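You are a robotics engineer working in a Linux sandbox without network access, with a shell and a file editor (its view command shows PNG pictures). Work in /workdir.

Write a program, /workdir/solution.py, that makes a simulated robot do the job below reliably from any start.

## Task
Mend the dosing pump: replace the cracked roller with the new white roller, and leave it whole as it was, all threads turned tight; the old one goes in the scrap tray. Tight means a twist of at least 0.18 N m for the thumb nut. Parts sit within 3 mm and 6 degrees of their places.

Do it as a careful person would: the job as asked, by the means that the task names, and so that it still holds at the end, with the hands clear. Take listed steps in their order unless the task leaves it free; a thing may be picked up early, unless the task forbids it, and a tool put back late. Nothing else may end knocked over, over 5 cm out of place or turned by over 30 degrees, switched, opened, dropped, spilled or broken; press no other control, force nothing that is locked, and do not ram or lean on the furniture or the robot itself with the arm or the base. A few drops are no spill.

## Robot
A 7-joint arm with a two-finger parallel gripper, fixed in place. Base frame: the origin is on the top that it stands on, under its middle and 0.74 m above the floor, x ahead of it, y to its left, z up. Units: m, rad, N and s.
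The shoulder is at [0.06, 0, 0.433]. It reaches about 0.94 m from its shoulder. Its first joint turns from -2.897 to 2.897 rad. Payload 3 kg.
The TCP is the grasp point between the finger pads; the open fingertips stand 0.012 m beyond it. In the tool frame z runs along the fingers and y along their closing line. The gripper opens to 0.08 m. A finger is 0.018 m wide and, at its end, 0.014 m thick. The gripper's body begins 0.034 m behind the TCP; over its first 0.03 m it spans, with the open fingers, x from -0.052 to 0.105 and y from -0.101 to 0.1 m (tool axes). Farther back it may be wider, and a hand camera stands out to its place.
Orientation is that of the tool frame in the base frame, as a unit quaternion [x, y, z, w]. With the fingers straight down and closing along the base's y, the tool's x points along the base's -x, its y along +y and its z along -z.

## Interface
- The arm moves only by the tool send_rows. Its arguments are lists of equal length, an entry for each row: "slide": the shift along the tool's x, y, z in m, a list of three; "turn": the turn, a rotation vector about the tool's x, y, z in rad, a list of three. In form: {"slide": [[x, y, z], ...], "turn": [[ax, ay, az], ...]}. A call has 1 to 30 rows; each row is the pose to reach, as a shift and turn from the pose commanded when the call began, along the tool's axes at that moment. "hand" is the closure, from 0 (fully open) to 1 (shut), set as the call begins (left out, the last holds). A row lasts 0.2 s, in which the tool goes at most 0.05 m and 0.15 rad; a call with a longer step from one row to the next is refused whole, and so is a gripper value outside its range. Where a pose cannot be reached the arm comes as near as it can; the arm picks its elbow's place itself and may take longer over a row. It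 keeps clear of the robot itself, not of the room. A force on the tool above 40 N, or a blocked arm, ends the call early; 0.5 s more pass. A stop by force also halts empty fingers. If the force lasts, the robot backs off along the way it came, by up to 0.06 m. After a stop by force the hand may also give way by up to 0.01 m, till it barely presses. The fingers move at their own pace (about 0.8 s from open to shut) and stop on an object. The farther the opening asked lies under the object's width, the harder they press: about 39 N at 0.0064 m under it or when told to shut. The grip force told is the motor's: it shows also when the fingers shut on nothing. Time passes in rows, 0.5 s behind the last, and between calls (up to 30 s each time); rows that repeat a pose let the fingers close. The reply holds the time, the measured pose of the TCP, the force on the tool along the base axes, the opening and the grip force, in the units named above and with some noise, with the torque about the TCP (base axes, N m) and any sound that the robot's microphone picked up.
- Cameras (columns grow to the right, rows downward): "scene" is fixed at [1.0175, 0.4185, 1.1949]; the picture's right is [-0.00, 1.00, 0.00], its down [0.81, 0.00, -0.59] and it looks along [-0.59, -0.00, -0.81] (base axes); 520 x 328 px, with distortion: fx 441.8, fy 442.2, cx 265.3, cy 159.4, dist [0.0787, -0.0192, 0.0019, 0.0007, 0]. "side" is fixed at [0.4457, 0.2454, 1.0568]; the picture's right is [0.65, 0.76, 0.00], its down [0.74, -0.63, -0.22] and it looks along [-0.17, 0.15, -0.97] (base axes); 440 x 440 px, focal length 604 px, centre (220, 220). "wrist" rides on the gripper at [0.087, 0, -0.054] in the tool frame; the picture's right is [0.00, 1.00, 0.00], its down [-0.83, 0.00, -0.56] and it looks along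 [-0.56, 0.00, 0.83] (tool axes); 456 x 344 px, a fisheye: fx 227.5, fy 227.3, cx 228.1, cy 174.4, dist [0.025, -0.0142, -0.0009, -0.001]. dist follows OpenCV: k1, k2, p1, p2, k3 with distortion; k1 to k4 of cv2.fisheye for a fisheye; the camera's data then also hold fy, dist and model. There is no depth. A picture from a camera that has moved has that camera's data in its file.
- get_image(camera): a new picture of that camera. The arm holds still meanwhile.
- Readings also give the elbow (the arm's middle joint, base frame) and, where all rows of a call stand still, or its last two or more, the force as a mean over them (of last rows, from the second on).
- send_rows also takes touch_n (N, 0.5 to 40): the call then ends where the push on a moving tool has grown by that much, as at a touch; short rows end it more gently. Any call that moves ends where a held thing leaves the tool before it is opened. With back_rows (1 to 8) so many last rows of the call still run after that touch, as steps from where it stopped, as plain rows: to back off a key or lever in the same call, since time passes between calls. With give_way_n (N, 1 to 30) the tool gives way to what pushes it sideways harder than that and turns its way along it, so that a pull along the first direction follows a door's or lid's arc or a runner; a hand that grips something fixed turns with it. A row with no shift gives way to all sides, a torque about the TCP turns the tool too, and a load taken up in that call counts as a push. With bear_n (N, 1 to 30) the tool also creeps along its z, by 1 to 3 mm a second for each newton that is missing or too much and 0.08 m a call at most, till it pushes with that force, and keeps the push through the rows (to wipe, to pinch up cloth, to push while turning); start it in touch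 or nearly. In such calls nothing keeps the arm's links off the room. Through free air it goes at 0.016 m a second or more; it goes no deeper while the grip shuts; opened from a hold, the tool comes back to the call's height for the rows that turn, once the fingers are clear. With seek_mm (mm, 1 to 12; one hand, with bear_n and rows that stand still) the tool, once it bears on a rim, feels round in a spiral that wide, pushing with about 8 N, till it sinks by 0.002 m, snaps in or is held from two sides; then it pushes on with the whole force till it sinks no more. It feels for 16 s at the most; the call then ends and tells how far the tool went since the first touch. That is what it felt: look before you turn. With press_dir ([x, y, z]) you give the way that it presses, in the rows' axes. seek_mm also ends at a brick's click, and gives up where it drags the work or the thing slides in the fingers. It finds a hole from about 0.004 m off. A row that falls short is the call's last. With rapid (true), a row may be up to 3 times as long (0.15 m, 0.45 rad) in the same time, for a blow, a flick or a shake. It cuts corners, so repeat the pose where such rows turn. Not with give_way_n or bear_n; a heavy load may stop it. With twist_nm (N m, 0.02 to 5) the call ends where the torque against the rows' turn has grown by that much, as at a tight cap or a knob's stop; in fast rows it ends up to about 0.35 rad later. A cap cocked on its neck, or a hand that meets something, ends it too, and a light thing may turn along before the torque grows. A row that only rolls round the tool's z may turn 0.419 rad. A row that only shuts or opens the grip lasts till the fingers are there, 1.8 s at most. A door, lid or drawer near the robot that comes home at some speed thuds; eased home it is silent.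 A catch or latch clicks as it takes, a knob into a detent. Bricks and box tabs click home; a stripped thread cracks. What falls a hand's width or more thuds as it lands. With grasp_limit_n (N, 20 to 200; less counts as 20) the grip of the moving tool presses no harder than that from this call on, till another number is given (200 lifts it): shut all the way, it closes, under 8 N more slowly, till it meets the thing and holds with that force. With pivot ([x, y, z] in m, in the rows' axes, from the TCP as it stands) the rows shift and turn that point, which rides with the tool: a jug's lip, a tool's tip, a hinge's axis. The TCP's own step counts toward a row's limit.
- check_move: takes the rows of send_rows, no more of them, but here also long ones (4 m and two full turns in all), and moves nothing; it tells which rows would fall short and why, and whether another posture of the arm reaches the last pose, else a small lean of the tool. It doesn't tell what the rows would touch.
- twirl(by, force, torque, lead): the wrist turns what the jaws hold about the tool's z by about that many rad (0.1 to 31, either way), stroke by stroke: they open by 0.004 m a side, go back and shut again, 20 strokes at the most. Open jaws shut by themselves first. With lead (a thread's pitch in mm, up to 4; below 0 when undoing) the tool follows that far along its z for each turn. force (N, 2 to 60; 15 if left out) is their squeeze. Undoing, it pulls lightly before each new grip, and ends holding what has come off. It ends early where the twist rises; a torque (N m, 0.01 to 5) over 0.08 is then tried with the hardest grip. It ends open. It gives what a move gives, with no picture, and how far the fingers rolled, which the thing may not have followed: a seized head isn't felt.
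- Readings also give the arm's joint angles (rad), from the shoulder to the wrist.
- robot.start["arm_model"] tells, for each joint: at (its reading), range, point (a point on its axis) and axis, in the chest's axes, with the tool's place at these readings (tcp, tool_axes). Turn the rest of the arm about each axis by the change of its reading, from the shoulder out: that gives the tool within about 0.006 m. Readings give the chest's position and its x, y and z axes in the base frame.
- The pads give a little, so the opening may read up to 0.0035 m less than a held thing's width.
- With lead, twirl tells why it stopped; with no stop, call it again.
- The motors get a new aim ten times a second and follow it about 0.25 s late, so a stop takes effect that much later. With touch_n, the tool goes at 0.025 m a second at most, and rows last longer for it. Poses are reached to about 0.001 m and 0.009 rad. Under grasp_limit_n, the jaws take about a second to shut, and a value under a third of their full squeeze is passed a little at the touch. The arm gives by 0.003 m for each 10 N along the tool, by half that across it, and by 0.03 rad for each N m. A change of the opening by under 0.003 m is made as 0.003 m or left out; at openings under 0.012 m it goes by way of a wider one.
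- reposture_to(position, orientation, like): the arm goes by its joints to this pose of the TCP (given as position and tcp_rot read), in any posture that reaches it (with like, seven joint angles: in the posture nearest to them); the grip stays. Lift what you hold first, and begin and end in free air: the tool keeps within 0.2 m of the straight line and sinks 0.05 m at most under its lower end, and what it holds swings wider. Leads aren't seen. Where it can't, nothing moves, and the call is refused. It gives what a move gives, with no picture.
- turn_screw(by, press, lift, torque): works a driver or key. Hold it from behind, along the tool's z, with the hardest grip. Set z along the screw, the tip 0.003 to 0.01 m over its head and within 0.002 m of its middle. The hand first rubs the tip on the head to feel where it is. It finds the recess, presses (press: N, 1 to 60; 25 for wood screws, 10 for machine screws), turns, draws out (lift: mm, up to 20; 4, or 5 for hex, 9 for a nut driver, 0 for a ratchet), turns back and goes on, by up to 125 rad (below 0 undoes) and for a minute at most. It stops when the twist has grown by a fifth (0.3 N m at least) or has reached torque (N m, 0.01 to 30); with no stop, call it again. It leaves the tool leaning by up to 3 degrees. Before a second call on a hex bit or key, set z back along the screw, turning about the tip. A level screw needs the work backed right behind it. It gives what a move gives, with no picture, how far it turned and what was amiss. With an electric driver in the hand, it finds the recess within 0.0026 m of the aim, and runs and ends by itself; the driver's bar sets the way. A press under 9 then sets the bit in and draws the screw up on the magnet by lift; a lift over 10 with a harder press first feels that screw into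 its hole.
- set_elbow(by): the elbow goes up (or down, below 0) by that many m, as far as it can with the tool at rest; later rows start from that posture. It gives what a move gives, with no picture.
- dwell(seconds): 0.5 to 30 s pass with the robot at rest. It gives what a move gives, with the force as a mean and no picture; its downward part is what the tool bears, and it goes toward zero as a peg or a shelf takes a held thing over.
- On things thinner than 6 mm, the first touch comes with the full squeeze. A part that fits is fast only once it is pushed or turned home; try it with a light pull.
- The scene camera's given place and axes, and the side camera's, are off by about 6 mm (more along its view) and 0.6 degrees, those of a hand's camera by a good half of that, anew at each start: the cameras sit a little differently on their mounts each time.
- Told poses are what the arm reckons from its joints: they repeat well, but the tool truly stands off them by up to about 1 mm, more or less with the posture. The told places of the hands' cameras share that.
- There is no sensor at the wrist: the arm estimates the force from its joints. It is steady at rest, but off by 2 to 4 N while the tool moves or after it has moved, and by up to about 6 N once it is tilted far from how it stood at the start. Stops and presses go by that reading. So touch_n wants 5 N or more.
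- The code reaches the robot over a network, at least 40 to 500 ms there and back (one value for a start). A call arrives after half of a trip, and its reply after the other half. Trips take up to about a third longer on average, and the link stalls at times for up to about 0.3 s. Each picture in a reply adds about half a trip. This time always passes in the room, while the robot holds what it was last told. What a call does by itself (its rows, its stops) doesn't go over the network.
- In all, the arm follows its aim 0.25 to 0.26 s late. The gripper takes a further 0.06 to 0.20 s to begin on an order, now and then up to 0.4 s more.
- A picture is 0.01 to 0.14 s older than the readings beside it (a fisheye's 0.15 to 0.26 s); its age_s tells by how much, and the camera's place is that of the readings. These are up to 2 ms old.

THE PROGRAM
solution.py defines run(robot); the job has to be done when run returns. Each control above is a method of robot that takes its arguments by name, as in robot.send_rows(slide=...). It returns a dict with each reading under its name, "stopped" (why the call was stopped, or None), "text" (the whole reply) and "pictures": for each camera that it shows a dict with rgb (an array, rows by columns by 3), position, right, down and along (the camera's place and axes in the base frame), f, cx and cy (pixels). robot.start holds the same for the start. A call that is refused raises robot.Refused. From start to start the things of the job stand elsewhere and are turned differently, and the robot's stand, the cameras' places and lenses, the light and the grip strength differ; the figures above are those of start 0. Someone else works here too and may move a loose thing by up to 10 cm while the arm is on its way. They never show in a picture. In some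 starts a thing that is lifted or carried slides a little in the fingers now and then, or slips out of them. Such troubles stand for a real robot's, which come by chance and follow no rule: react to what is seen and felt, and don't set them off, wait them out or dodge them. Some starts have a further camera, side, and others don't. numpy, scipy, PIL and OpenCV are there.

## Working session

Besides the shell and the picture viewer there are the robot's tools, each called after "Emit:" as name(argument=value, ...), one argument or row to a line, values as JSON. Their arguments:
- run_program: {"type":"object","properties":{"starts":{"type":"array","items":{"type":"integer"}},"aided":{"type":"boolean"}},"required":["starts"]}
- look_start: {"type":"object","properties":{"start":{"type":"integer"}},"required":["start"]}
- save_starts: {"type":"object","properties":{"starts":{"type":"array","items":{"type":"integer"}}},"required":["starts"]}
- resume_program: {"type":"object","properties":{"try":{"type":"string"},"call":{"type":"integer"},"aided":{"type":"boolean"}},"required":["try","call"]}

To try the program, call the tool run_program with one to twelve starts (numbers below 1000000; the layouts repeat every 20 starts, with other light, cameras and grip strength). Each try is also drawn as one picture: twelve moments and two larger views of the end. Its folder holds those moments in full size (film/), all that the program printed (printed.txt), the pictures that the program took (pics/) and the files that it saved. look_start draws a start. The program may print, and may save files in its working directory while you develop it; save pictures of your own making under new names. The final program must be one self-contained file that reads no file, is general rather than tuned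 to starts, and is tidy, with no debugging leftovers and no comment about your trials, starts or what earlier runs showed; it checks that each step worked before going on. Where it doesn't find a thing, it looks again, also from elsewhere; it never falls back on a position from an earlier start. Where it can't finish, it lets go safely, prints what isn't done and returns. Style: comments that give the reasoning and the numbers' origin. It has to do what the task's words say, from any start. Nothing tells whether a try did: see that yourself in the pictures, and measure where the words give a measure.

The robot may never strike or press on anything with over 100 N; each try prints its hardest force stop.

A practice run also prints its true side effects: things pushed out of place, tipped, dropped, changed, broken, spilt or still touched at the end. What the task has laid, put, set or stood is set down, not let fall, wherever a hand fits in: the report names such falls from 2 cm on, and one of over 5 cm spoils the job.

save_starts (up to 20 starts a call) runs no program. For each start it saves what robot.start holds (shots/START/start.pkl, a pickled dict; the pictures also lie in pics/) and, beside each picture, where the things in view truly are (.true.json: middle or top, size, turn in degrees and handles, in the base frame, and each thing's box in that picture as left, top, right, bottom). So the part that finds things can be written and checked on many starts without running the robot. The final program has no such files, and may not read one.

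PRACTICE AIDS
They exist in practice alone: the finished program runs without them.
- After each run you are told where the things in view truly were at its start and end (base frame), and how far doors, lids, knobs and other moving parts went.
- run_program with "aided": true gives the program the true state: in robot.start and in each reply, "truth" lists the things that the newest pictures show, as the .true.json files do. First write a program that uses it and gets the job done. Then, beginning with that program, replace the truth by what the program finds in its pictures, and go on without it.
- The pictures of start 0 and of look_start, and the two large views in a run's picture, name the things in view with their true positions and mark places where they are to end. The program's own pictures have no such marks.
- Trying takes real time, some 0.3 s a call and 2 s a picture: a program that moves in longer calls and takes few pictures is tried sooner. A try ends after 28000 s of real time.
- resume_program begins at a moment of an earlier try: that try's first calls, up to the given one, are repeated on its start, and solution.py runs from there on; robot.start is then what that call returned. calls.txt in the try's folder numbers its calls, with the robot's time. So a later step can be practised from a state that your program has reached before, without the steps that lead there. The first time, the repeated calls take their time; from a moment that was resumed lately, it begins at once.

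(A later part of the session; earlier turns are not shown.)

```bash
cd /workdir && ls && wc -l src/* && cat src/00_head.py src/10_geometry.py src/20_parts.py
```

```text
__pycache__
dev
pics
runs
shots
solution.py
src
start0
v
    8 src/00_head.py
  157 src/10_geometry.py
   95 src/20_parts.py
  287 src/30_vision.py
  157 src/40_arm.py
  557 src/50_job.py
 1261 total
"""Mends the dosing pump: swaps its cracked roller for the new white one.

The pump is found in the pictures, and the wrist camera is calibrated on it. The thumb nuts, the
cover and the roller spider come off and are set down on bare table; the cracked roller goes into
the scrap tray; the new roller, the spider, the cover and the nuts go on, and each nut is turned
until its twist is felt. Every loose thing is looked at afresh just before it is handled, and again
in the fingers before it is fitted.
"""
from collections import namedtuple
from contextlib import suppress
from functools import cached_property, partial

import cv2
import numpy as np
from scipy.spatial.transform import Rotation

MM = 0.001
UP = np.array([0.0, 0.0, 1.0])
TURNS = np.linspace(0, 2 * np.pi, 40, endpoint=False)
RING = np.c_[np.cos(TURNS), np.sin(TURNS), 0 * TURNS]


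# ------------------------------------------------------------------ geometry

class Pose:
    """A rigid frame. Calling it maps points out of the frame, local() maps them into it."""

    def __init__(self, p=(0, 0, 0), R=np.eye(3)):
        self.p, self.R = np.array(p, float), np.array(R, float)

    def __call__(self, points):
        return np.asarray(points) @ self.R.T + self.p

    def __mul__(self, other):
        return Pose(self(other.p), self.R @ other.R)

    def local(self, points):
        return (np.asarray(points) - self.p) @ self.R

    def inv(self):
        return Pose(-self.p @ self.R, self.R.T)

    def nudged(self, step):
        """Moved by a shift and a rotation vector (six numbers) in its own axes."""
        return self * Pose(step[:3], Rotation.from_rotvec(step[3:]).as_matrix())

    def step_to(self, other):
        """The six numbers that nudge this frame into the other."""
        return np.r_[self.local(other.p), Rotation.from_matrix(self.R.T @ other.R).as_rotvec()]

    def shifted(self, by):
        return Pose(self.p + by, self.R)

    def at_height(self, z):
        return Pose([*self.p[:2], z], self.R)

    @property
    def yaw(self):
        """Taken from the y axis, which stays level on a tool that leans."""
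        return np.arctan2(-self.R[0, 1], self.R[1, 1])


def turned(axis, angle):
    return Pose(R=Rotation.from_euler(axis, angle).as_matrix())


def wrapped(angle, period=2 * np.pi):
    return (angle + period / 2) % period - period / 2


def table_grid(middle, half, step):
    steps = np.arange(-half, half + step / 2, step)
    return np.stack(np.meshgrid(middle[0] + steps, middle[1] + steps, [0.0]), -1).reshape(-1, 3)


# Everything is modelled by upright cylinders and boxes. tone is the colour class (None: it only
# hides what is behind it); edges names the outlines worth measuring: top, sides and bottom.
Solid = namedtuple("Solid", "frame half round tone edges")
Body = namedtuple("Body", "solids pose")


def box(hx, hy, z0, z1, tone=None, edges="", at=(0, 0), yaw=0.0):
    """Half sizes, heights and place in mm."""
    frame = Pose(MM * np.array([*at, (z0 + z1) / 2])) * turned("z", yaw)
    return Solid(frame, MM * np.array([hx, hy, (z1 - z0) / 2]), False, tone, edges)


def cylinder(radius, z0, z1, tone=None, edges="", at=(0, 0)):
    return box(radius, radius, z0, z1, tone, edges, at)._replace(round=True)


def placed(solids, pose):
    return [solid._replace(frame=pose * solid.frame) for solid in solids]


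def cast(eye, rays, body, shrink=0.0):
    """For each ray from the eye: at which multiple of it the body is met, and which solid."""
    depth, which = np.full(len(rays), np.inf), np.full(len(rays), -1)
    for i, solid in enumerate(body.solids):
        frame, half = body.pose * solid.frame, np.maximum(solid.half - shrink, 0)
        o, d = frame.local(eye), (rays @ frame.R).T + 1e-12
        near, far = 0.0, depth
        if solid.round:
            a, b = d[0] ** 2 + d[1] ** 2, o[0] * d[0] + o[1] * d[1]
            root = np.sqrt(np.maximum(b * b - a * (o[0] ** 2 + o[1] ** 2 - half[0] ** 2), 0))
            near, far = np.maximum((-b - root) / a, near), np.minimum((root - b) / a, far)
        for k in (2,) if solid.round else (0, 1, 2):
            t0, t1 = (-half[k] - o[k]) / d[k], (half[k] - o[k]) / d[k]
            near, far = np.maximum(near, np.minimum(t0, t1)), np.minimum(far, np.maximum(t0, t1))
        hit = near < far
        depth[hit], which[hit] = near[hit], i
    return depth, which


def clearance(points, bodies):
    """Each point's distance from the nearest of the bodies, negative inside one."""
    least = np.full(len(points), np.inf)
    for body in bodies:
        for solid in body.solids:
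            x, y, z = np.abs((body.pose * solid.frame).local(points)).T
            hx, hy, hz = solid.half
            out = np.array([np.hypot(x, y) - hx, z - hz] if solid.round else [x - hx, y - hy, z - hz])
            gap = np.linalg.norm(np.maximum(out, 0), axis=0) + np.minimum(out.max(0), 0)
            least = np.minimum(least, gap)
    return least


def corners(solids):
    signs = np.array([(x, y, z) for x in (-1, 1) for y in (-1, 1) for z in (-1, 1)])
    return np.vstack([solid.frame(signs * solid.half) for solid in solids])


def skin(solids, spacing=7 * MM):
    """Points all over the solids' surfaces."""
    points = []
    for solid in solids:
        grid = np.meshgrid(*[np.linspace(-1, 1, int(2 * half / spacing) + 2) for half in solid.half])
        cube = np.stack(grid, -1).reshape(-1, 3)
        cube = cube[np.abs(cube).max(1) == 1]
        if solid.round:
            cube[:, :2] *= (np.abs(cube[:, :2]).max(1) / (np.hypot(*cube[:, :2].T) + 1e-12))[:, None]
        points.append(solid.frame(cube * solid.half))
    return np.vstack(points)


def outline(body, eye):
    """Points on the body's edges as seen from the eye, and the edges' directions, in its frame."""
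    points, tangents = [], []
    line = np.linspace(-0.8, 0.8, 14)[:, None]
    for solid in body.solids:
        runs = []
        for z in [z for z, name in ((UP, "t"), (-UP, "b")) if name in solid.edges]:
            if solid.round:
                runs.append((RING + z, np.cross(UP, RING)))
            else:
                runs += [(o + z + line * np.cross(UP, o), np.cross(UP, o)) for o in RING[::10]]
        if "s" in solid.edges:  # where the lines of sight graze a cylinder
            x, y, _ = (body.pose * solid.frame).local(eye)
            spread = np.arccos(min(solid.half[0] / np.hypot(x, y), 1))
            runs += [([np.cos(a), np.sin(a), 0] + line * UP, UP)
                     for a in np.arctan2(y, x) + np.array([-spread, spread])]
        for run, tangent in runs:
            points.append(solid.frame(run * solid.half))
            tangents.append(np.broadcast_to(tangent, run.shape) @ solid.frame.R.T)
    return np.vstack(points), np.vstack(tangents)


# ------------------------------------------------------------------ the things of the job
# Sizes are those of this make of pump, in mm. The pump's frame lies on the table under the shaft,
# x along the studs and y away from the tube clamps. A loose thing's frame is the middle of its foot.

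STUDS = [(-66, 0), (66, 0)]
PIN_ANGLES = np.radians([90, 210, 330])
PINS = [(24 * np.cos(a), 24 * np.sin(a)) for a in PIN_ANGLES]

HOUSING = [
    box(77.7, 54.7, 0, 47.7, "white", "t"),  # up to its rounded edge
    box(75, 52, 47, 51, "white"),
    box(101, 14, 0, 8),  # the lugs that bolt it down
    cylinder(49.7, 51.2, 55, "blue", "b"),
    cylinder(48, 55, 68.2, "blue", "t"),
    cylinder(40.9, 55, 68.3, None, "t"),  # the well that the rollers run in
    cylinder(3, 60, 100),  # shaft
    *[cylinder(3, 60, 94, at=pin) for pin in PINS],
    *[cylinder(7.6, 51.2, 106.7, "blue", "tsb", stud) for stud in STUDS],
    *[cylinder(3, 106.7, 125, at=stud) for stud in STUDS],
    *[box(5.8, 4, 50, 68.2, "blue", "t", (x, -54.1)) for x in (-16, 16)],
    *[box(3.5, 15, 60, 67, at=(x, -54)) for x in (-16, 16)],  # tube ends
]

# tone: the colour to look for; mark: the height (m) of the patch that shows it; period: the turn
# after which it looks the same (0: round); top, width: of what the fingers take hold of, in m.
Kind = namedtuple("Kind", "solids tone mark period top width", defaults=(0, 0))

NUT = Kind([
    cylinder(13.3, 6.5, 16, "black", "tsb"),
    cylinder(7, 0, 6.5, "black"),
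    cylinder(3.5, 15, 16.1),
], "black", 0.012, 0, 0.016, 0.027)
COVER = Kind([
    cylinder(14.7, 43.2, 58, "blue", "tsb"),  # knob
    cylinder(47.3, 0, 42.2),  # clear
    *[cylinder(10.1, 37.8, 42, "blue", "tb", stud) for stud in STUDS],
    *[cylinder(4, 41, 42.1, None, "t", stud) for stud in STUDS],
    *[box(10, 10.1, 37.8, 42, "blue", at=(x, 0)) for x in (-56, 56)],
], "blue", 0.052, np.pi, 0.058, 0.030)
SPIDER = Kind([
    cylinder(10.8, 0, 18, "black", "tsb"),
    cylinder(4, 17, 18.1, None, "t"),
    *[cylinder(7.7, 0, 5.2, "black", "tb", pin) for pin in PINS],
    *[cylinder(4, 4, 5.3, None, "t", pin) for pin in PINS],
    *[box(6, 3.5, 0, 5.2, "black", at=0.6 * np.array(pin), yaw=a) for pin, a in zip(PINS, PIN_ANGLES)],
], "black", 0.007, 2 * np.pi / 3, 0.0205, 0.022)
NEW_ROLLER, OLD_ROLLER = (Kind([
    cylinder(10, 0, 26, tone, "tsb"),
    cylinder(4, -0.1, 26.1, None, "tb"),
], tone, 0.013, 0, 0.026, 0.020) for tone in ("white", "brown"))
TRAY = Kind([
    box(55, 45, 0, 4, "red"),
    *[box(2, 45, 0, 22, "red", "t", (x, 0)) for x in (-53, 53)],
    *[box(55, 2, 0, 22, "red", "t", (0, y)) for y in (-43, 43)],
], "red", 0.011, np.pi)

# The leaflet is an A3 card that leans back by 28 degrees from its foot line, on a prop like it.
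LEANING = turned("x", np.radians(90 - 28))
LEAFLET = placed([box(210, 149, -2, 0, "white", "t", (0, 149)), box(210, 100, -150, -2, at=(0, 100))], LEANING)

NUT_SEATS = [Pose(MM * np.array([*stud, 111])) for stud in STUDS]
COVER_SEAT = Pose([0, 0, 0.069])
SPIDER_SEAT = Pose([0, 0, 0.086])
ROLLER_SEATS = [Pose(MM * np.array([*pin, 60])) for pin in PINS]
SHUT_PUMP = Kind([
    *HOUSING,
    *placed(COVER.solids, COVER_SEAT),
    *placed(NUT.solids, NUT_SEATS[0]),
    *placed(NUT.solids, NUT_SEATS[1]),
], "blue", 0.121, np.pi)

STAND = Body([box(172, 172, 0, 100, at=(10, 35)), cylinder(40, 100, 1000, at=(-115, 165))], Pose())  # with mast
CAMERA_AND_WRIST = [  # in the tool frame
    *placed([box(14.5, 12, -12, 12)], Pose([0.092, 0, -0.066]) * turned("y", -0.59)),
    box(32, 8, -98, -72, at=(52, 0)),
    cylinder(45, -220, -107),
]


def radius_of(kind):
    return np.abs(corners(kind.solids)[:, :2]).max()


def hand_solids(opening):
    """The fingers and the gripper's body, in the tool frame."""
    pad = opening / 2 / MM
    return [
        *[box(9, 7, -8, 10.5, at=(0, side * (pad + 7))) for side in (-1, 1)],
        *[box(11, 14, -36, -8, at=(0, side * (pad + 18))) for side in (-1, 1)],
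        box(19, 101, -60, -34),
        box(23, 101, -107, -60),
        box(16, 16, -80, -44, at=(-36, 0)),
    ]
```

```bash
cd /workdir && cat src/30_vision.py
```

```text
# ------------------------------------------------------------------ seeing

def ramp(value, low, high):
    return np.clip((value - low) / (high - low), 0, 1)


class View:
    """One picture with its camera. known lists the bodies that may hide what is looked for."""

    def __init__(self, picture, mount=Pose(), known=()):
        self.rgb = np.asarray(picture["rgb"], np.float32)
        self.size = np.array(self.rgb.shape[1::-1])
        axes = np.array([picture["right"], picture["down"], picture["along"]]).T
        self.told = Pose(picture["position"], Rotation.from_matrix(axes).as_matrix())
        self.camera = self.told * mount
        self.focal = np.array([picture["f"], picture.get("fy", picture["f"])])
        self.centre = np.array([picture["cx"], picture["cy"]])
        self.dist = np.array(picture.get("dist", np.zeros(5)), float)
        self.fisheye = picture.get("model") == "fisheye"
        self.known = list(known)

    def learn(self, body):
        self.known.append(body)
        vars(self).pop("unexplained", None)

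    def project(self, points, camera=None):
        q, k = (camera or self.camera).local(points), self.dist
        off_axis = np.hypot(q[..., 0], q[..., 1]) + 1e-12
        angle = np.arctan2(off_axis, q[..., 2])
        if self.fisheye:
            radius = angle * np.polyval([*k[3::-1], 1], np.minimum(angle, 1.4) ** 2)
        else:  # the tangential terms stay under a pixel, and these cameras only give first guesses
            flat = np.tan(np.minimum(angle, 1.0))
            radius = flat * np.polyval([k[1], k[0], 1], flat ** 2)
        return q[..., :2] * (radius / off_axis)[..., None] * self.focal + self.centre

    def rays(self, pixels):
        flat = ((np.reshape(pixels, (-1, 1, 2)) - self.centre) / self.focal).astype(float)
        undistort = cv2.fisheye.undistortPoints if self.fisheye else cv2.undistortPoints
        flat = undistort(flat, np.eye(3), self.dist)[:, 0]
        return np.c_[flat, np.ones(len(flat))] @ self.camera.R.T

    def on_plane(self, pixels, height):
        rays = self.rays(pixels)
        return self.camera.p + rays * (height - self.camera.p[2]) / np.minimum(rays[:, 2:], -1e-3)

    def shows(self, pixels, border=0):
        inside = ((pixels >= border) & (pixels <= self.size - 1 - border)).all(-1)
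        # The fisheye's image circle ends a little beyond 1 rad off its axis.
        return inside & (np.linalg.norm((pixels - self.centre) / self.focal, axis=-1) < 1.0)

    def depth_of(self, bodies, rays, shrink):
        return np.min([np.full(len(rays), np.inf)]
                      + [cast(self.camera.p, rays, body, shrink)[0] for body in bodies], axis=0)

    @cached_property
    def tones(self):
        """How well each pixel fits each colour class, 0 to 1. Colours are taken as log ratios to
        the green table top, which cancels exposure, colour cast and most of a shadow."""
        smooth = np.log(cv2.GaussianBlur(self.rgb, (0, 0), 0.7) + 4)
        r, g, b = smooth.transpose(2, 0, 1)
        green = (g - (r + b) / 2 > 0.06) & (np.abs(b - r) < 0.45) & (g - b < 0.4) & (g > np.log(45))
        table = np.median(smooth[green], 0) if green.mean() > 0.03 else np.log([115, 135, 117])
        r, g, b = (smooth - table).transpose(2, 0, 1)
        brightest = np.maximum(np.maximum(r, g), b)
        lit = ramp(brightest, -1.9, -1.5)  # darker pixels have no hue to speak of
        blue = ramp(b - r + brightest / 4, 0.2, 0.4) * lit
        red = ramp(r + b - 2 * g, 0.45, 0.7) * ramp(r - g, 0.4, 0.55) * lit
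        brown = ramp(g - b, 0.35, 0.6) * ramp(r - g, 0.25, 0.4) * (1 - red) * lit
        grey = (1 - blue) * (1 - red) * (1 - brown)
        # A shadow on the table is dark but stays green; black plastic in a glare is pale but isn't green.
        black = ramp(6 * np.clip((r + b) / 2 - g, -0.12, 0.12) - brightest, 0.65, 0.95) * grey
        # Gloss makes the table paler and brighter, but gradually: a white thing stands out from it.
        pale, sheen = np.maximum(r, (r + b) / 2) - g, 0
        for _ in range(4):
            bare = (np.abs(pale - sheen) < 0.06).astype(float)
            sheen, light = (cv2.blur(bare * x, (41, 41)) / (cv2.blur(bare, (41, 41)) + 0.03) for x in (pale, g))
        white = ramp(pale - sheen + 0.1 * ramp(g - light, 0.2, 0.45), 0.05, 0.11) * ramp(brightest, -1.1, -0.7) * grey
        tones = dict(blue=blue, red=red, brown=brown, black=black, white=white)
        return dict(tones, table=np.maximum(1 - sum(tones.values()), 0))

    @cached_property
    def unexplained(self):
        """The pixels that show none of the known bodies, reckoned at half the resolution."""
        pixels = np.dstack(np.meshgrid(*[np.arange(0.5, n, 2) for n in self.size]))
        bare = np.isinf(self.depth_of(self.known, self.rays(pixels), -3 * MM)).reshape(pixels.shape[:2])
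        return np.kron(bare & self.shows(pixels), np.ones((2, 2), bool))[:self.size[1], :self.size[0]]

    def sample(self, image, pixels):
        at = np.clip(np.round(pixels), 0, self.size - 1).astype(int)
        return image[at[..., 1], at[..., 0]]

    def fill(self, kind, pose):
        """0 to 1: how well each round top face of a thing at that pose shows its colour, at the least."""
        points = [solid.frame((0.75 * RING + UP) * solid.half) for solid in kind.solids if solid.tone and solid.edges]
        return self.sample(self.tones[kind.tone], self.project(pose(points))).mean(1).min()


def share(views, tone, points):
    """For each row of points: how much of it the views show in that tone, 0.5 if they don't show it."""
    fitting, count = 0.05, 0.1
    for view in views:
        pixels = view.project(points)
        seen = view.shows(pixels) & view.sample(view.unexplained, pixels)
        fitting, count = fitting + (seen * view.sample(view.tones[tone], pixels)).sum(-1), count + seen.sum(-1)
    return fitting / count


class Patch:
    """The part of a picture round a thing's supposed place, to compare drawings of it with."""

    def __init__(self, view, kind, pose):
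        self.view, self.kind = view, kind
        extent = view.project(pose(corners([solid for solid in kind.solids if solid.tone])))
        low, high = extent.min(0), extent.max(0)
        margin = 0.2 * (high - low).max() + 3
        step = max(1, round(np.sqrt(np.prod(high - low + 2 * margin) / 3000)))
        grid = np.dstack(np.meshgrid(*[np.arange(int(a - margin), b + margin, step) for a, b in zip(low, high)]))
        self.shape, pixels = grid.shape[:2], grid.reshape(-1, 2)
        self.rays = view.rays(pixels)
        self.screen = np.where(view.shows(pixels), view.depth_of(view.known, self.rays, -1.5 * MM), 0)
        self.tones = {solid.tone: view.sample(view.tones[solid.tone], pixels) for solid in kind.solids if solid.tone}

    def likeness(self, pose):
        """0 to 1: the thing's colours are where they should be, and end where it does."""
        depth, which = cast(self.view.camera.p, self.rays, Body(self.kind.solids, pose))
        seen, drawn = depth <= self.screen, which >= 0
        drawn_tone = np.array([solid.tone or "" for solid in self.kind.solids] + [""])[which]
        shares = [(values[seen & (drawn_tone == tone)].sum() + 0.1) / ((seen & (drawn_tone == tone)).sum() + 1)
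                  for tone, values in self.tones.items()]
        toned = drawn_tone != ""
        away = cv2.distanceTransform((~toned).reshape(self.shape).astype(np.uint8), cv2.DIST_L2, 3).ravel()
        rim = ramp(away, 0.8, 2.5) * (away < 4) * (seen & ~drawn)  # the nearest pixels are blurred
        spill = (self.tones[self.kind.tone] @ rim + 0.5) / (rim.sum() + 1)
        in_sight = min(1, (seen & toned).sum() / (0.6 * toned.sum() + 1))
        return np.prod(shares) ** (1 / len(shares)) * (1 - spill) * in_sight

    def climb(self, pose):
        """Slides and turns the drawing on the table till it matches best."""
        reach = radius_of(self.kind)
        best = self.likeness(pose)
        for step in reach / np.array([5, 10, 20, 40]):
            moves = [Pose(sign * step * axis) for axis in np.eye(3)[:2] for sign in (-1, 1)]
            moves += [turned("z", sign * step / reach) for sign in (-1, 1) if self.kind.period]
            for _ in range(5):
                tries = [Pose(pose.p + move.p, move.R @ pose.R) for move in moves]
                scores = [self.likeness(other) for other in tries]
                if max(scores) <= best:
                    break
                best, pose = max(scores), tries[int(np.argmax(scores))]
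        return best, pose


def blob_guesses(view, kind):
    """For each blob of the kind's colour and of a likely size, the poses that it might stand for."""
    mask = (view.tones[kind.tone] > 0.5) & view.unexplained
    mask = cv2.morphologyEx(mask.astype(np.uint8), cv2.MORPH_OPEN, np.ones((3, 3)))
    _, _, stats, middles = cv2.connectedComponentsWithStats(mask, connectivity=4)
    for area, middle in zip(stats[1:, cv2.CC_STAT_AREA], middles[1:]):
        place = Pose(view.on_plane(middle, kind.mark)[0]).at_height(0)
        frame = np.ptp(view.project(place(corners(kind.solids))), axis=0).prod()
        if 0.006 * frame < area < 2 * frame:
            yield [place * turned("z", yaw) for yaw in np.arange(0, kind.period or 0.1, np.radians(15))]


def matches(view, kind):
    """Where on the table a thing of this kind may stand: (likeness, pose), the best first."""
    found = []
    for guesses in blob_guesses(view, kind):
        if np.linalg.norm(guesses[0].p) < 1.2:  # beyond that it is nothing the arm could meet
            patch = Patch(view, kind, guesses[0])
            score, pose = max(((patch.likeness(guess), guess) for guess in guesses), key=lambda pair: pair[0])
            found.append((score, pose))
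    found.sort(key=lambda pair: -pair[0])
    found = [Patch(view, kind, pose).climb(pose) for score, pose in found[:4] if score > 0.1]
    return sorted(found, key=lambda pair: -pair[0])


def find_leaflet(views, near):
    """Tries all places round a point for white paper with bare table before it and on both sides."""
    t = np.linspace(0, 1, 8)[:, None]
    foot = np.array([-0.19, 0, 0]) + t * [0.38, 0, 0]
    marks = [("white", LEANING(foot + [0, 0.01, 0])), ("table", foot - [0, 0.012, 0])]
    marks += [(tone, LEANING([side * x, 0.01, 0] + t * [0, 0.08, 0]))
              for tone, x in (("table", 0.225), ("white", 0.2)) for side in (-1, 1)]
    best, pose = 0.2, None
    for yaw in np.radians(np.arange(0, 360, 3)):
        places = table_grid(near, 0.45, 0.01)
        scores = np.ones(len(places))
        for tone, points in marks:
            scores = scores * share(views, tone, places[:, None] + turned("z", yaw)(points))
            places, scores = places[scores > best], scores[scores > best]
        if len(places):
            best, pose = scores.max(), Pose(places[scores.argmax()]) * turned("z", yaw)
    return pose and fit_pose(views, Body(LEAFLET, pose), ON_TABLE, (8, 6, 4, 3))[0]


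Edges = namedtuple("Edges", "points pixels normals weights")


def in_sight(view, body, points):
    """Which of these points of the body are in the picture, and hidden neither by it nor by others."""
    rays = body.pose(points) - view.camera.p
    return (view.shows(view.project(body.pose(points)), 6) & (view.depth_of([body], rays, 0.2 * MM) > 1)
            & (view.depth_of(view.known, rays, -1 * MM) > 1))


def across(along):
    return along[..., ::-1] * (1, -1) / (np.linalg.norm(along, axis=-1, keepdims=True) + 1e-12)


def find_edges(view, body, reach):
    """Looks across each visible edge of the body, reach pixels each way, for the step in colour."""
    points, tangents = outline(body, view.camera.p)
    pixels = view.project(body.pose(points))
    normals = across(view.project(body.pose(points + 1e-4 * tangents)) - pixels)
    along = across(normals)
    steps = np.arange(-reach - 1, reach + 1.01, 0.25)
    lines = pixels[:, None] + steps[:, None] * normals[:, None]
    colours = np.mean([cv2.remap(view.rgb, (lines + k * along[:, None]).astype(np.float32), None, cv2.INTER_CUBIC)
                       for k in (-1, 0, 1)], axis=0)
    slope = np.linalg.norm(colours[:, 6:] - colours[:, :-6], axis=2)
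    left, mid, right, steps = slope[:, :-2], slope[:, 1:-1], slope[:, 2:], steps[4:-4]
    peaks = mid * (mid >= left) * (mid > right) * np.exp(-0.5 * (steps / reach) ** 2)
    at = np.arange(len(points)), peaks.argmax(1)
    bend = np.minimum(left[at] - 2 * mid[at] + right[at], -1e-6)
    offsets = steps[at[1]] + 0.125 * (left[at] - right[at]) / bend  # the peak of a parabola
    seen = in_sight(view, body, points) & (peaks[at] > 8)  # the grain makes smaller steps
    return Edges(points[seen], (pixels + offsets[:, None] * normals)[seen], normals[seen],
                 np.minimum(mid[at] / 40, 1)[seen])


def fit(views, solids, unpack, spread, reaches):
    """Finds the numbers x, each expected within its spread of 0, that lay the solids' edges on those
    in the pictures. unpack(x) gives the body's pose and the cameras'. Also returns the share of
    edges that then agree in the worst picture."""
    def misses(x):
        pose, cameras = unpack(x)
        return [((view.project(pose(e.points), camera) - e.pixels) * e.normals).sum(1)
                for view, camera, e in zip(views, cameras, edges)]

    spread = np.asarray(spread) + 1e-9
    x = np.zeros(len(spread))
    for reach in reaches:
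        pose, cameras = unpack(x)
        for view, camera in zip(views, cameras):
            view.camera = camera
        edges = [find_edges(view, Body(solids, pose), reach) for view in views]
        miss = np.hstack(misses(x))
        slopes = np.array([np.hstack(misses(x + step)) - miss for step in 1e-5 * np.eye(len(x))]).T / 1e-5
        change = np.zeros(len(x))
        for _ in range(4):  # reweighted least squares: edges of other things count for little
            weights = np.concatenate([e.weights for e in edges]) / (1 + (4 * (miss + slopes @ change) / reach) ** 2)
            change = -np.linalg.solve(slopes.T * weights @ slopes + np.diag(spread ** -2),
                                      slopes.T @ (weights * miss) + x / spread ** 2)
        x = x + change
    return x, min((np.abs(miss) < 0.8).sum() / (len(miss) + 10) for miss in misses(x))


ON_TABLE = [0.005, 0.005, 0, 0, 0, 0.1]  # the spread for a thing that may only slide and turn


def fit_pose(views, body, spread, reaches=(4, 3, 2, 2, 1.5)):
    cameras = [view.camera for view in views]
    x, agreement = fit(views, body.solids, lambda x: (body.pose.nudged(x), cameras), spread, reaches)
    return body.pose.nudged(x), agreement


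def find_held(view, kind, pose):
    """The pose of a thing in the fingers. The pads keep it upright and in their middle, which leaves
    a twist and a sinking; all of these are tried, in steps of about a pixel, for the clearest outline."""
    smooth = np.log(cv2.GaussianBlur(view.rgb, (0, 0), 0.7) + 10)  # so that dark edges count too
    slopes = np.stack(np.gradient(smooth, axis=(1, 0)), -1)
    sinkings = MM * np.arange(-2, 5, 0.5)[:, None] * UP
    found = []
    for twist in np.arange(-0.4, 0.4, 0.5 * MM / radius_of(kind)):
        body = Body(kind.solids, pose * turned("z", twist))
        points, tangents = outline(body, view.camera.p)
        seen = in_sight(view, body, points)
        pixels, ahead = (view.project(body.pose(points + k * tangents)[seen] - sinkings[:, None]) for k in (0, 1e-4))
        steps = np.linalg.norm(view.sample(slopes, pixels) @ across(ahead - pixels)[..., None], axis=(2, 3))
        scores = np.minimum(steps, 0.1).mean(1)
        found.append((scores.max(), body.pose.shifted(-sinkings[scores.argmax()])))
    best = Body(kind.solids, max(found, key=lambda match: match[0])[1])
    return fit_pose([view], best, [0.3 * MM, 0.3 * MM, MM, 0, 0, 0.05], (1.5, 1.5))[0]
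```

```bash
cd /workdir && cat src/40_arm.py && sed -n 1,260p src/50_job.py
```

```text
# ------------------------------------------------------------------ moving

class Trouble(Exception):
    """The job can't go on."""


class Setback(Trouble):
    """Something went wrong that a new look and another try may mend."""


def downward(point, heading, lean=0.0):
    """The tool pointing down; its camera trails the heading, and a lean above 0 raises the camera."""
    return Pose(point) * turned("z", heading) * turned("y", np.pi + lean)


class Arm:
    """Moves by poses in the base frame. Rows count from the pose last commanded: aim tracks that."""
    WIDEST = 0.08

    def __init__(self, robot):
        self.robot = robot
        self.read(robot.start)
        self.aim, self.shut = self.tool, False
        model = robot.start["arm_model"]
        shoulder, elbow, wrist = np.array(model["point"])[1::2]
        self.shoulder = robot.start["chest position"] + shoulder
        self.length = np.linalg.norm(elbow - shoulder) + np.linalg.norm(wrist - elbow)
        self.wrist = model["tool_axes"] @ (wrist - model["tcp"])  # in the tool frame
        self.roll_range = np.array(model["range"][-1])

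    def read(self, reply):
        self.tool = Pose(reply["position"], Rotation.from_quat(reply["tcp_rot"]).as_matrix())
        self.twist, self.opening, self.roll = reply["torque"][2], reply["grip_width"], reply["joint angles"][-1]

    # ---- reach

    def polar(self, point):
        """The point seen from above as a complex number, with the shoulder at 0."""
        return complex(*(point - self.shoulder)[:2])

    def point(self, polar, z):
        return np.array([self.shoulder[0] + polar.real, self.shoulder[1] + polar.imag, z])

    def headings(self, point):
        """The range of headings that the wrist allows there: its roll is bearing less heading."""
        return np.angle(self.polar(point)) - self.roll_range[::-1] + [0.25, -0.25]

    def heading(self, pose):
        middle = self.headings(pose.p).mean()
        return middle + wrapped(pose.yaw - middle)

    def eased(self, tool):
        """The nearest downward pose in which the arm is neither cramped nor stretched out."""
        out = self.polar(tool.p)
        point = self.point(out / abs(out) * np.clip(abs(out), 0.33, self.length + 0.04), tool.p[2])
        return downward(point, np.clip(self.heading(tool), *self.headings(point)))

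    def may_reach(self, tool):
        """A quick sieve, by the wrist's roll and the arm's length, ahead of asking the robot."""
        x, y, z = tool.local(self.shoulder)
        span = np.hypot(np.hypot(x, y) - np.hypot(*self.wrist[:2]), z - self.wrist[2])
        low, high = self.headings(tool.p)
        return low < self.heading(tool) < high and span < self.length - 8 * MM

    def forearm(self, tool):
        """The forearm's end, in the tool frame: a drum across the arm that stands out to its left."""
        x, y, _ = tool.local(self.shoulder)
        joint = turned("z", np.arctan2(y, x)) * Pose([np.hypot(*self.wrist[:2]), 0, self.wrist[2]])
        return placed([cylinder(65, -60, 140)], joint * turned("x", -np.pi / 2))

    def reaches(self, *goals):
        return not self.robot.check_move(**self.rows(self.way(self.aim, goals, 0.3, 1.0))).get("would fall short")

    # ---- moves

    def way(self, start, goals, step=0.04, roll=0.1):
        """Rows through the goals. They go round the shoulder, and turn the way that the wrist can."""
        rows = []
        for goal in goals:
            a, b = self.polar(start.p), self.polar(goal.p)
            rise, swing = goal.p[2] - start.p[2], self.heading(goal) - self.heading(start)
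            tilt = Rotation.from_matrix((turned("z", swing).R @ start.R).T @ goal.R).as_rotvec()
            length = np.hypot(abs(np.log(b / a)) * max(abs(a), abs(b)), rise)
            count = int(max(length / step, (abs(swing) + np.linalg.norm(tilt)) / roll)) + 1
            rows += [Pose(self.point(a * (b / a) ** k, start.p[2] + k * rise),
                          turned("z", k * swing).R @ start.R @ Rotation.from_rotvec(k * tilt).as_matrix())
                     for k in np.arange(1, count + 1) / count]
            start = goal
        return rows

    def rows(self, poses):
        steps = np.array([self.aim.step_to(pose) for pose in poses])
        return dict(slide=steps[:, :3].tolist(), turn=steps[:, 3:].tolist())

    def send(self, poses, **options):
        """Runs the rows; tells whether they all ran."""
        for first in range(0, len(poses), 30):  # at 0.1 rad a row, a call's turn stays under half a circle
            batch = poses[first:first + 30]
            reply = self.robot.send_rows(**self.rows(batch), **options)
            self.read(reply)
            if "row's line" in reply["text"]:  # after a touch the command lies there, as far as the tool got
                self.aim = min(self.way(self.aim, [self.aim, *batch], 0.2 * MM),
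                               key=lambda pose: np.linalg.norm(pose.p - self.tool.p))
                return False
            if reply["stopped"] or "out of reach" in reply["text"] or "bear_n" in options:
                self.aim = self.tool
                return False
            self.aim = batch[-1]
        return True

    @property
    def empty(self):
        return self.opening < 0.012  # the thinnest part is 20 mm across

    def carry(self, poses, **options):
        done = self.send(poses, **options)
        if self.shut and self.empty:
            raise Setback("it slipped out of the fingers")
        return done

    def move(self, *goals, step=0.04):
        """Through free air."""
        if not self.carry(self.way(self.aim, goals, step)):
            raise Setback("the arm was stopped on its way")
        # Nothing pushes on the tool, so it stands at the command: this wears off errors in tracking it.
        self.aim = self.aim.nudged(0.25 * self.aim.step_to(self.tool))

    def feel(self, height, step=1.5 * MM, force=6):
        """Straight up or down to that height, ending at a touch; tells whether it went all the way."""
        return self.carry(self.way(self.aim, [self.aim.shifted((height - self.tool.p[2]) * UP)], step), touch_n=force)

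    def home_in(self, goal):
        """The joints stick by about half a millimetre, but alike on each way down from above."""
        for _ in range(3):
            miss = goal.p - self.tool.p
            if np.hypot(*miss[:2]) < 0.3 * MM and np.linalg.norm(self.tool.step_to(goal)[3:]) < 0.008:
                break
            aim = Pose(self.aim.p + miss, goal.R)
            self.carry(self.way(self.aim, [aim.shifted(6 * MM * UP)] * 2 + [aim], 4 * MM))

    def unwind(self):
        """Rolls the wrist well off its stops, near which a pose doesn't tell which way it is wound."""
        back = np.clip(self.roll, *(self.roll_range + [1.5, -1.5])) - self.roll
        self.send([self.aim * turned("z", back * k / 12) for k in range(1, 13)])

    def open(self, width):
        self.shut = False
        self.send([self.aim], hand=max(1 - width / self.WIDEST, 0))

    def grip(self, force=200):
        self.shut = True
        self.send([self.aim], hand=1.0, grasp_limit_n=force)

    def rest(self, seconds=0.6):
        self.read(self.robot.dwell(seconds=seconds))


# ------------------------------------------------------------------ the job

HIGH = 0.32  # with the tool this high, the hand clears the leaflet, the tallest thing on the table
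CLOSE = 0.16  # from this height, just above the pump, a pixel is about a millimetre on the table
SLACK = 0.011  # the fingers open this much wider than what they take
PITCH = 1 * MM / (2 * np.pi)  # of the M6 studs, per radian
THREAD = 6 * MM  # a nut's way from the thread's start to its seat
TIGHT = 0.18  # N m, from the task
IN_PUMP, ASKEW, ON_TOP, IN_TRAY = "in the pump", "askew in the pump", "on the table", "in the tray"


class Part:
    """A loose thing. seat is its place in the pump, clear how far above that it leaves its pins."""

    def __init__(self, name, kind, seat=None, clear=0.0):
        self.name, self.kind, self.seat, self.clear = name, kind, seat, clear
        self.pose = None  # where it was last; None while it is held
        self.doubted = None  # where a close look has missed it
        self.rise = 0.0  # how far a nut has been turned up from its seat

    @property
    def on_table(self):
        return self.pose is not None and self.pose.p[2] < 3 * MM


class Job:
    def __init__(self, robot):
        self.robot, self.arm = robot, Arm(robot)
        self.mount = Pose()  # how the wrist camera sits off its told place
        self.pump = self.leaflet = None
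        self.overview = []  # views that show where the table is bare
        self.nuts = [Part(f"{side} thumb nut", NUT, seat, 0.014) for side, seat in zip(("left", "right"), NUT_SEATS)]
        self.cover = Part("cover", COVER, COVER_SEAT, 0.018)
        self.spider = Part("spider", SPIDER, SPIDER_SEAT, 0.014)
        self.rollers = [Part("roller", NEW_ROLLER, seat) for seat in ROLLER_SEATS]
        self.old, self.new = Part("cracked roller", OLD_ROLLER), Part("new roller", NEW_ROLLER, clear=0.034)
        self.tray = Part("scrap tray", TRAY)
        self.parts = [*self.nuts, self.cover, self.spider, *self.rollers, self.old, self.new, self.tray]
        self.held = self.hold = None  # the part in the fingers, and its pose in the tool frame

    # ---- looking

    def bodies(self, but=None):
        things = [(HOUSING, self.pump), (LEAFLET, self.leaflet)]
        things += [(part.kind.solids, part.pose) for part in self.parts if part is not but]
        return [STAND] + [Body(solids, pose) for solids, pose in things if pose]

    @property
    def load(self):
        """The held part's solids in the tool frame."""
        return placed(self.held.kind.solids, self.hold) if self.held else []

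    @property
    def home(self):
        """The heading with the hand along the leaflet and the camera in front of the pump."""
        return self.pump.yaw + np.pi / 2

    def seat(self, part):
        return (self.pump * part.seat).shifted(part.rise * UP)

    def look(self, at=None):
        """A wrist picture in which all but the part looked at is known."""
        self.arm.rest()  # the arm creeps for a moment after a move, and the picture is a little old
        picture = self.robot.get_image(camera="wrist")["pictures"]["wrist"]
        hand = hand_solids(self.arm.opening) + ([] if at is self.held else self.load)
        return View(picture, self.mount, [Body(hand, self.arm.tool), *self.bodies(at)])

    def look_down_on(self, point, height, at=None, heading=None):
        """With the point between the fingers and the camera. Where reach is short, the hand turns."""
        heading = self.home if heading is None else heading
        tools = [(downward(point, heading + turn) * Pose([-0.05, 0, 0])).at_height(height)
                 for turn in (0, 1, -1, 2, -2, 3)]
        tool = self.arm.eased(min(tools, key=lambda t: max(np.linalg.norm(t.step_to(self.arm.eased(t))), 0.03)))
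        while tool.p[2] < HIGH and self.room(tool, self.arm.opening, load=self.load) < 0.015:
            tool = tool.shifted(0.02 * UP)
        self.travel(tool)
        return self.look(at)

    def find_pump(self):
        """Takes guesses from all cameras and checks them from above; failing that, sweeps the table."""
        def guesses(views):
            found = sorted((match for view in views for match in matches(view, SHUT_PUMP)), key=lambda m: -m[0])
            return [pose for score, pose in found if score > 0.45][:3]

        def all_guesses():
            yield from guesses(View(picture) for picture in self.robot.start["pictures"].values())
            for bearing in (1.4, 0.7, 0, -0.7, -1.4):
                self.travel(downward(self.arm.point(0.5 * np.exp(1j * bearing), HIGH + 0.08), bearing))
                yield from guesses([self.look(), View(self.robot.get_image(camera="scene")["pictures"]["scene"])])

        for guess in all_guesses():
            middle = self.arm.headings(guess.p).mean()
            view = self.look_down_on(guess.p, HIGH, heading=middle + wrapped(guess.yaw + np.pi / 2 - middle, np.pi))
            for score, pose in matches(view, SHUT_PUMP):
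                if score > 0.6 and np.linalg.norm(pose.p - guess.p) < 0.06:
                    # Only the blue tube clamps tell its front from its back.
                    clamps = MM * np.array([(x, -56, 68) for x in (-19, -16, -13, 13, 16, 19)])
                    either = [fit_pose([view], Body(SHUT_PUMP.solids, pose * turned("z", yaw)), ON_TABLE)[0]
                              for yaw in (0, np.pi)]
                    return max(either, key=lambda pump: share([view], "blue", pump(clamps))), view
        raise Trouble("no pump was found")

    def survey(self):
        """Measures the pump and the leaflet. Views of the pump with the wrist turned both ways tell
        the pump's true place from the camera's misplacement, which turns with the wrist."""
        self.arm.unwind()
        pump, view = self.find_pump()
        views, home = [view], self.arm.heading(downward(pump.p, pump.yaw + np.pi / 2))
        # The swings grow step by step, so that each view is foreseen to within a few pixels.
        for y, z, swing in ((0.13, HIGH, 0), (-0.16, HIGH, 0), (0, 0.28, -0.3), (0, 0.21, 0.5),
                            (0, CLOSE, 1.4), (0, CLOSE, 0), (0, CLOSE, -1.4)):
            self.arm.move(self.arm.eased(downward(pump([0, y, z]), np.clip(home + swing, *self.arm.headings(pump.p)))))
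            views.append(self.look())
            x, agreement = fit(views, SHUT_PUMP.solids,
                               lambda x: (pump.nudged(x[:6]), [(v.told * self.mount).nudged(x[6:]) for v in views]),
                               ON_TABLE + [0.003] * 3 + [0.006] * 3, (8, 6, 4, 3, 2, 2, 1.5))
            pump, self.mount = pump.nudged(x[:6]), self.mount.nudged(x[6:])
        if agreement < 0.5:
            raise Setback("the views of the pump don't agree")
        self.pump, self.overview = pump, views[:3]
        for part in self.parts:
            part.pose = part.seat and self.seat(part)
        for view in self.overview:
            view.learn(Body(SHUT_PUMP.solids, pump))
        self.leaflet = find_leaflet(self.overview[:2], pump.p)
        for view in self.overview if self.leaflet else []:
            view.learn(Body(LEAFLET, self.leaflet))
        return True

    def sighting(self, view, kind, near):
        """Where the view shows such a thing on the table, if it does; turned as nearly as may be
        like the old pose, since each part is to go back the way round it was."""
        found = [(score - np.linalg.norm(pose.p - near.p), pose) for score, pose in matches(view, kind)
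                 if score > 0.55 and np.linalg.norm(pose.p - near.p) < 0.4]
        if not found:
            return None
        pose = max(found, key=lambda match: match[0])[1]
        pose = fit_pose([view], Body(kind.solids, pose), ON_TABLE, (3, 2, 1.5, 1.5))[0]
        turn = wrapped(pose.yaw - near.yaw, kind.period) if kind.period else 0
        return Pose(pose.p) * turned("z", near.yaw + turn)

    def locate(self, part):
        """Finds a part on the table, first where it was last, and measures it from straight above.
        Returns the view that shows it."""
        if not part.pose:
            found = [match for view in self.overview for match in matches(view, part.kind)]
            part.pose = max(found, key=lambda match: match[0])[1] if found else self.pump
        last = part.pose = part.pose.at_height(0)
        places = [last.p + self.pump.R @ (x, y, 0) for x, y in ((0, 0), (0, -0.12), (0.12, 0), (-0.12, 0))]
        places += list(self.pump([(-0.12, 0.05, 0), (0, 0.08, 0), (0.2, 0.05, 0), (0.2, -0.15, 0), (-0.1, -0.15, 0)]))
        for place, height in [(last.p, CLOSE)] + [(place, HIGH) for place in places]:
            near = last
            for _ in range(3):
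                view = self.look_down_on(place, height, part)
                near = self.sighting(view, part.kind, near)
                if not near:
                    break
                if height == CLOSE and np.linalg.norm(near.p - place) < 0.015:
                    part.pose = near
                    return view
                place, height = near.p, CLOSE
        raise Trouble(f"the {part.name} was not found")

    def notice_moves(self, view):
        """A loose thing that shows where the table should be bare has been moved: finds it anew."""
        for part in self.parts:
            if part.on_table and self.sighting(view, part.kind, part.pose):
                self.locate(part)

    def in_seat(self, part):
        """Glare may bleach a glossy face, so it is looked at from another side before it counts as gone."""
        seat = self.seat(part)
        return any(self.look_down_on(seat.p, CLOSE, part, self.home + turn).fill(part.kind, seat) > 0.3
                   for turn in (0, 1))

    def in_tray(self, part):
        """A roller covers at least 4 % of the tray's floor, however it lies."""
        view = self.locate(self.tray)
        floor = self.tray.pose(table_grid((0, 0), 1, 0.04) * [0.049, 0.039, 0] + 0.02 * UP)
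        return view.sample(view.tones[part.kind.tone], view.project(floor)).mean() > 0.02

    def find(self, part):
        """Looks for the part and tells what sort of place it is in."""
        x, y, z = part.pose.p - self.seat(part).p
        if np.hypot(x, y) < 0.01 and not part.on_table:
            part.pose = self.seat(part)
            return IN_PUMP if z < 5 * MM and self.in_seat(part) else ASKEW  # it was felt home, and looks it
        if part is self.old and self.in_tray(part):
            part.pose = part.pose.at_height(4 * MM)
            return IN_TRAY
        self.locate(part)
        return ON_TOP

    def find_cracked(self):
        """The cracked roller has turned brown; the sound ones are white."""
        for turn in (0, 1, -1):
            view = self.look_down_on(self.pump.p, CLOSE, heading=self.home + turn)
            brown = [roller for roller in self.rollers if view.fill(OLD_ROLLER, roller.pose) > 0.5]
            if len(brown) == 1:
                self.parts.remove(brown[0])
                self.old.pose, self.old.seat, self.new.seat = brown[0].pose, brown[0].seat, brown[0].seat
                return True
        raise Trouble("the cracked roller can't be told from the others")

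    # ---- keeping clear

    def room(self, tool, opening, but=None, load=()):
        """The least distance of the forearm, the hand and what it carries from everything else."""
        fine, coarse = hand_solids(opening) + list(load), CAMERA_AND_WRIST + self.arm.forearm(tool)
        return clearance(tool(np.vstack([skin(fine), skin(coarse, 0.014)])), self.bodies(but)).min()

    def choose(self, tools, part):
        """Of these tool poses at the part, one in reach with room for the open hand: the most room, up
        to 15 mm, at a price of 1 mm for each radian off the home heading and 12 mm for each of lean."""
        rated = []
        for tool in filter(self.arm.may_reach, tools):
            room = self.room(tool, part.kind.width + SLACK, part)
            price = abs(wrapped(tool.yaw - self.home)) + 12 * np.hypot(*tool.R[:2, 2])
            if room > 0:
                rated.append((min(room, 0.015) - MM * price, tool))
        for _, tool in sorted(rated, key=lambda entry: -entry[0])[:24]:
            if self.arm.reaches(tool.at_height(0.18), tool.shifted(-6 * MM * UP)):
                return tool
        return None

    def travel(self, goal):
        """Up, across and down, no higher than the things in between call for."""
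        arm = self.arm
        height = max(arm.aim.p[2], goal.p[2])
        while height < HIGH and any(self.room(tool, arm.opening, load=self.load) < 0.01 for tool in arm.way(
                arm.aim.at_height(height), [arm.aim.at_height(height), goal.at_height(height)], 0.015, 0.15)):
            height += 0.012
        # The arm cuts corners, so the rows pause at each.
        arm.move(*[arm.aim.at_height(height)] * 2, *[goal.at_height(height)] * 3, goal)

    # ---- taking

    def grip_for(self, part):
        """A tool pose that takes the part by its top, which is round on all of them."""
        point = part.pose(part.kind.top * UP)
        if part.kind is NUT and not part.on_table:
            return downward(point, self.stroke_ends(part).mean())
        tools = [downward(point, part.pose.yaw + np.pi / 2 + turn) for turn in TURNS]
        if part.kind.period:  # the grip should suit its seat too
            seated = [self.seat(part) * part.pose.inv() * tool for tool in tools]
            tool = self.choose([tool for tool, there in zip(tools, seated)
                                if abs(wrapped(there.yaw - self.home)) < 1.5 and self.arm.may_reach(there)], part)
            if tool:
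                return tool
        # Where room or reach is short, any grip will do, even a leaning one: the part can be set down
        # in a better place and taken anew.
        leans = (0, 0.25, -0.25, 0.45, -0.45, 0.65) if part.on_table else (0,)
        return self.choose([tool * turned("y", lean) for tool in tools for lean in leans], part)

    def still_there(self, part):
        """A last look from close by, as someone may have moved it. The hand's shadow can fool this look,
        so it is not believed twice about a place where the part was seen from above in between."""
        view, doubted = self.look(part), part.doubted
```

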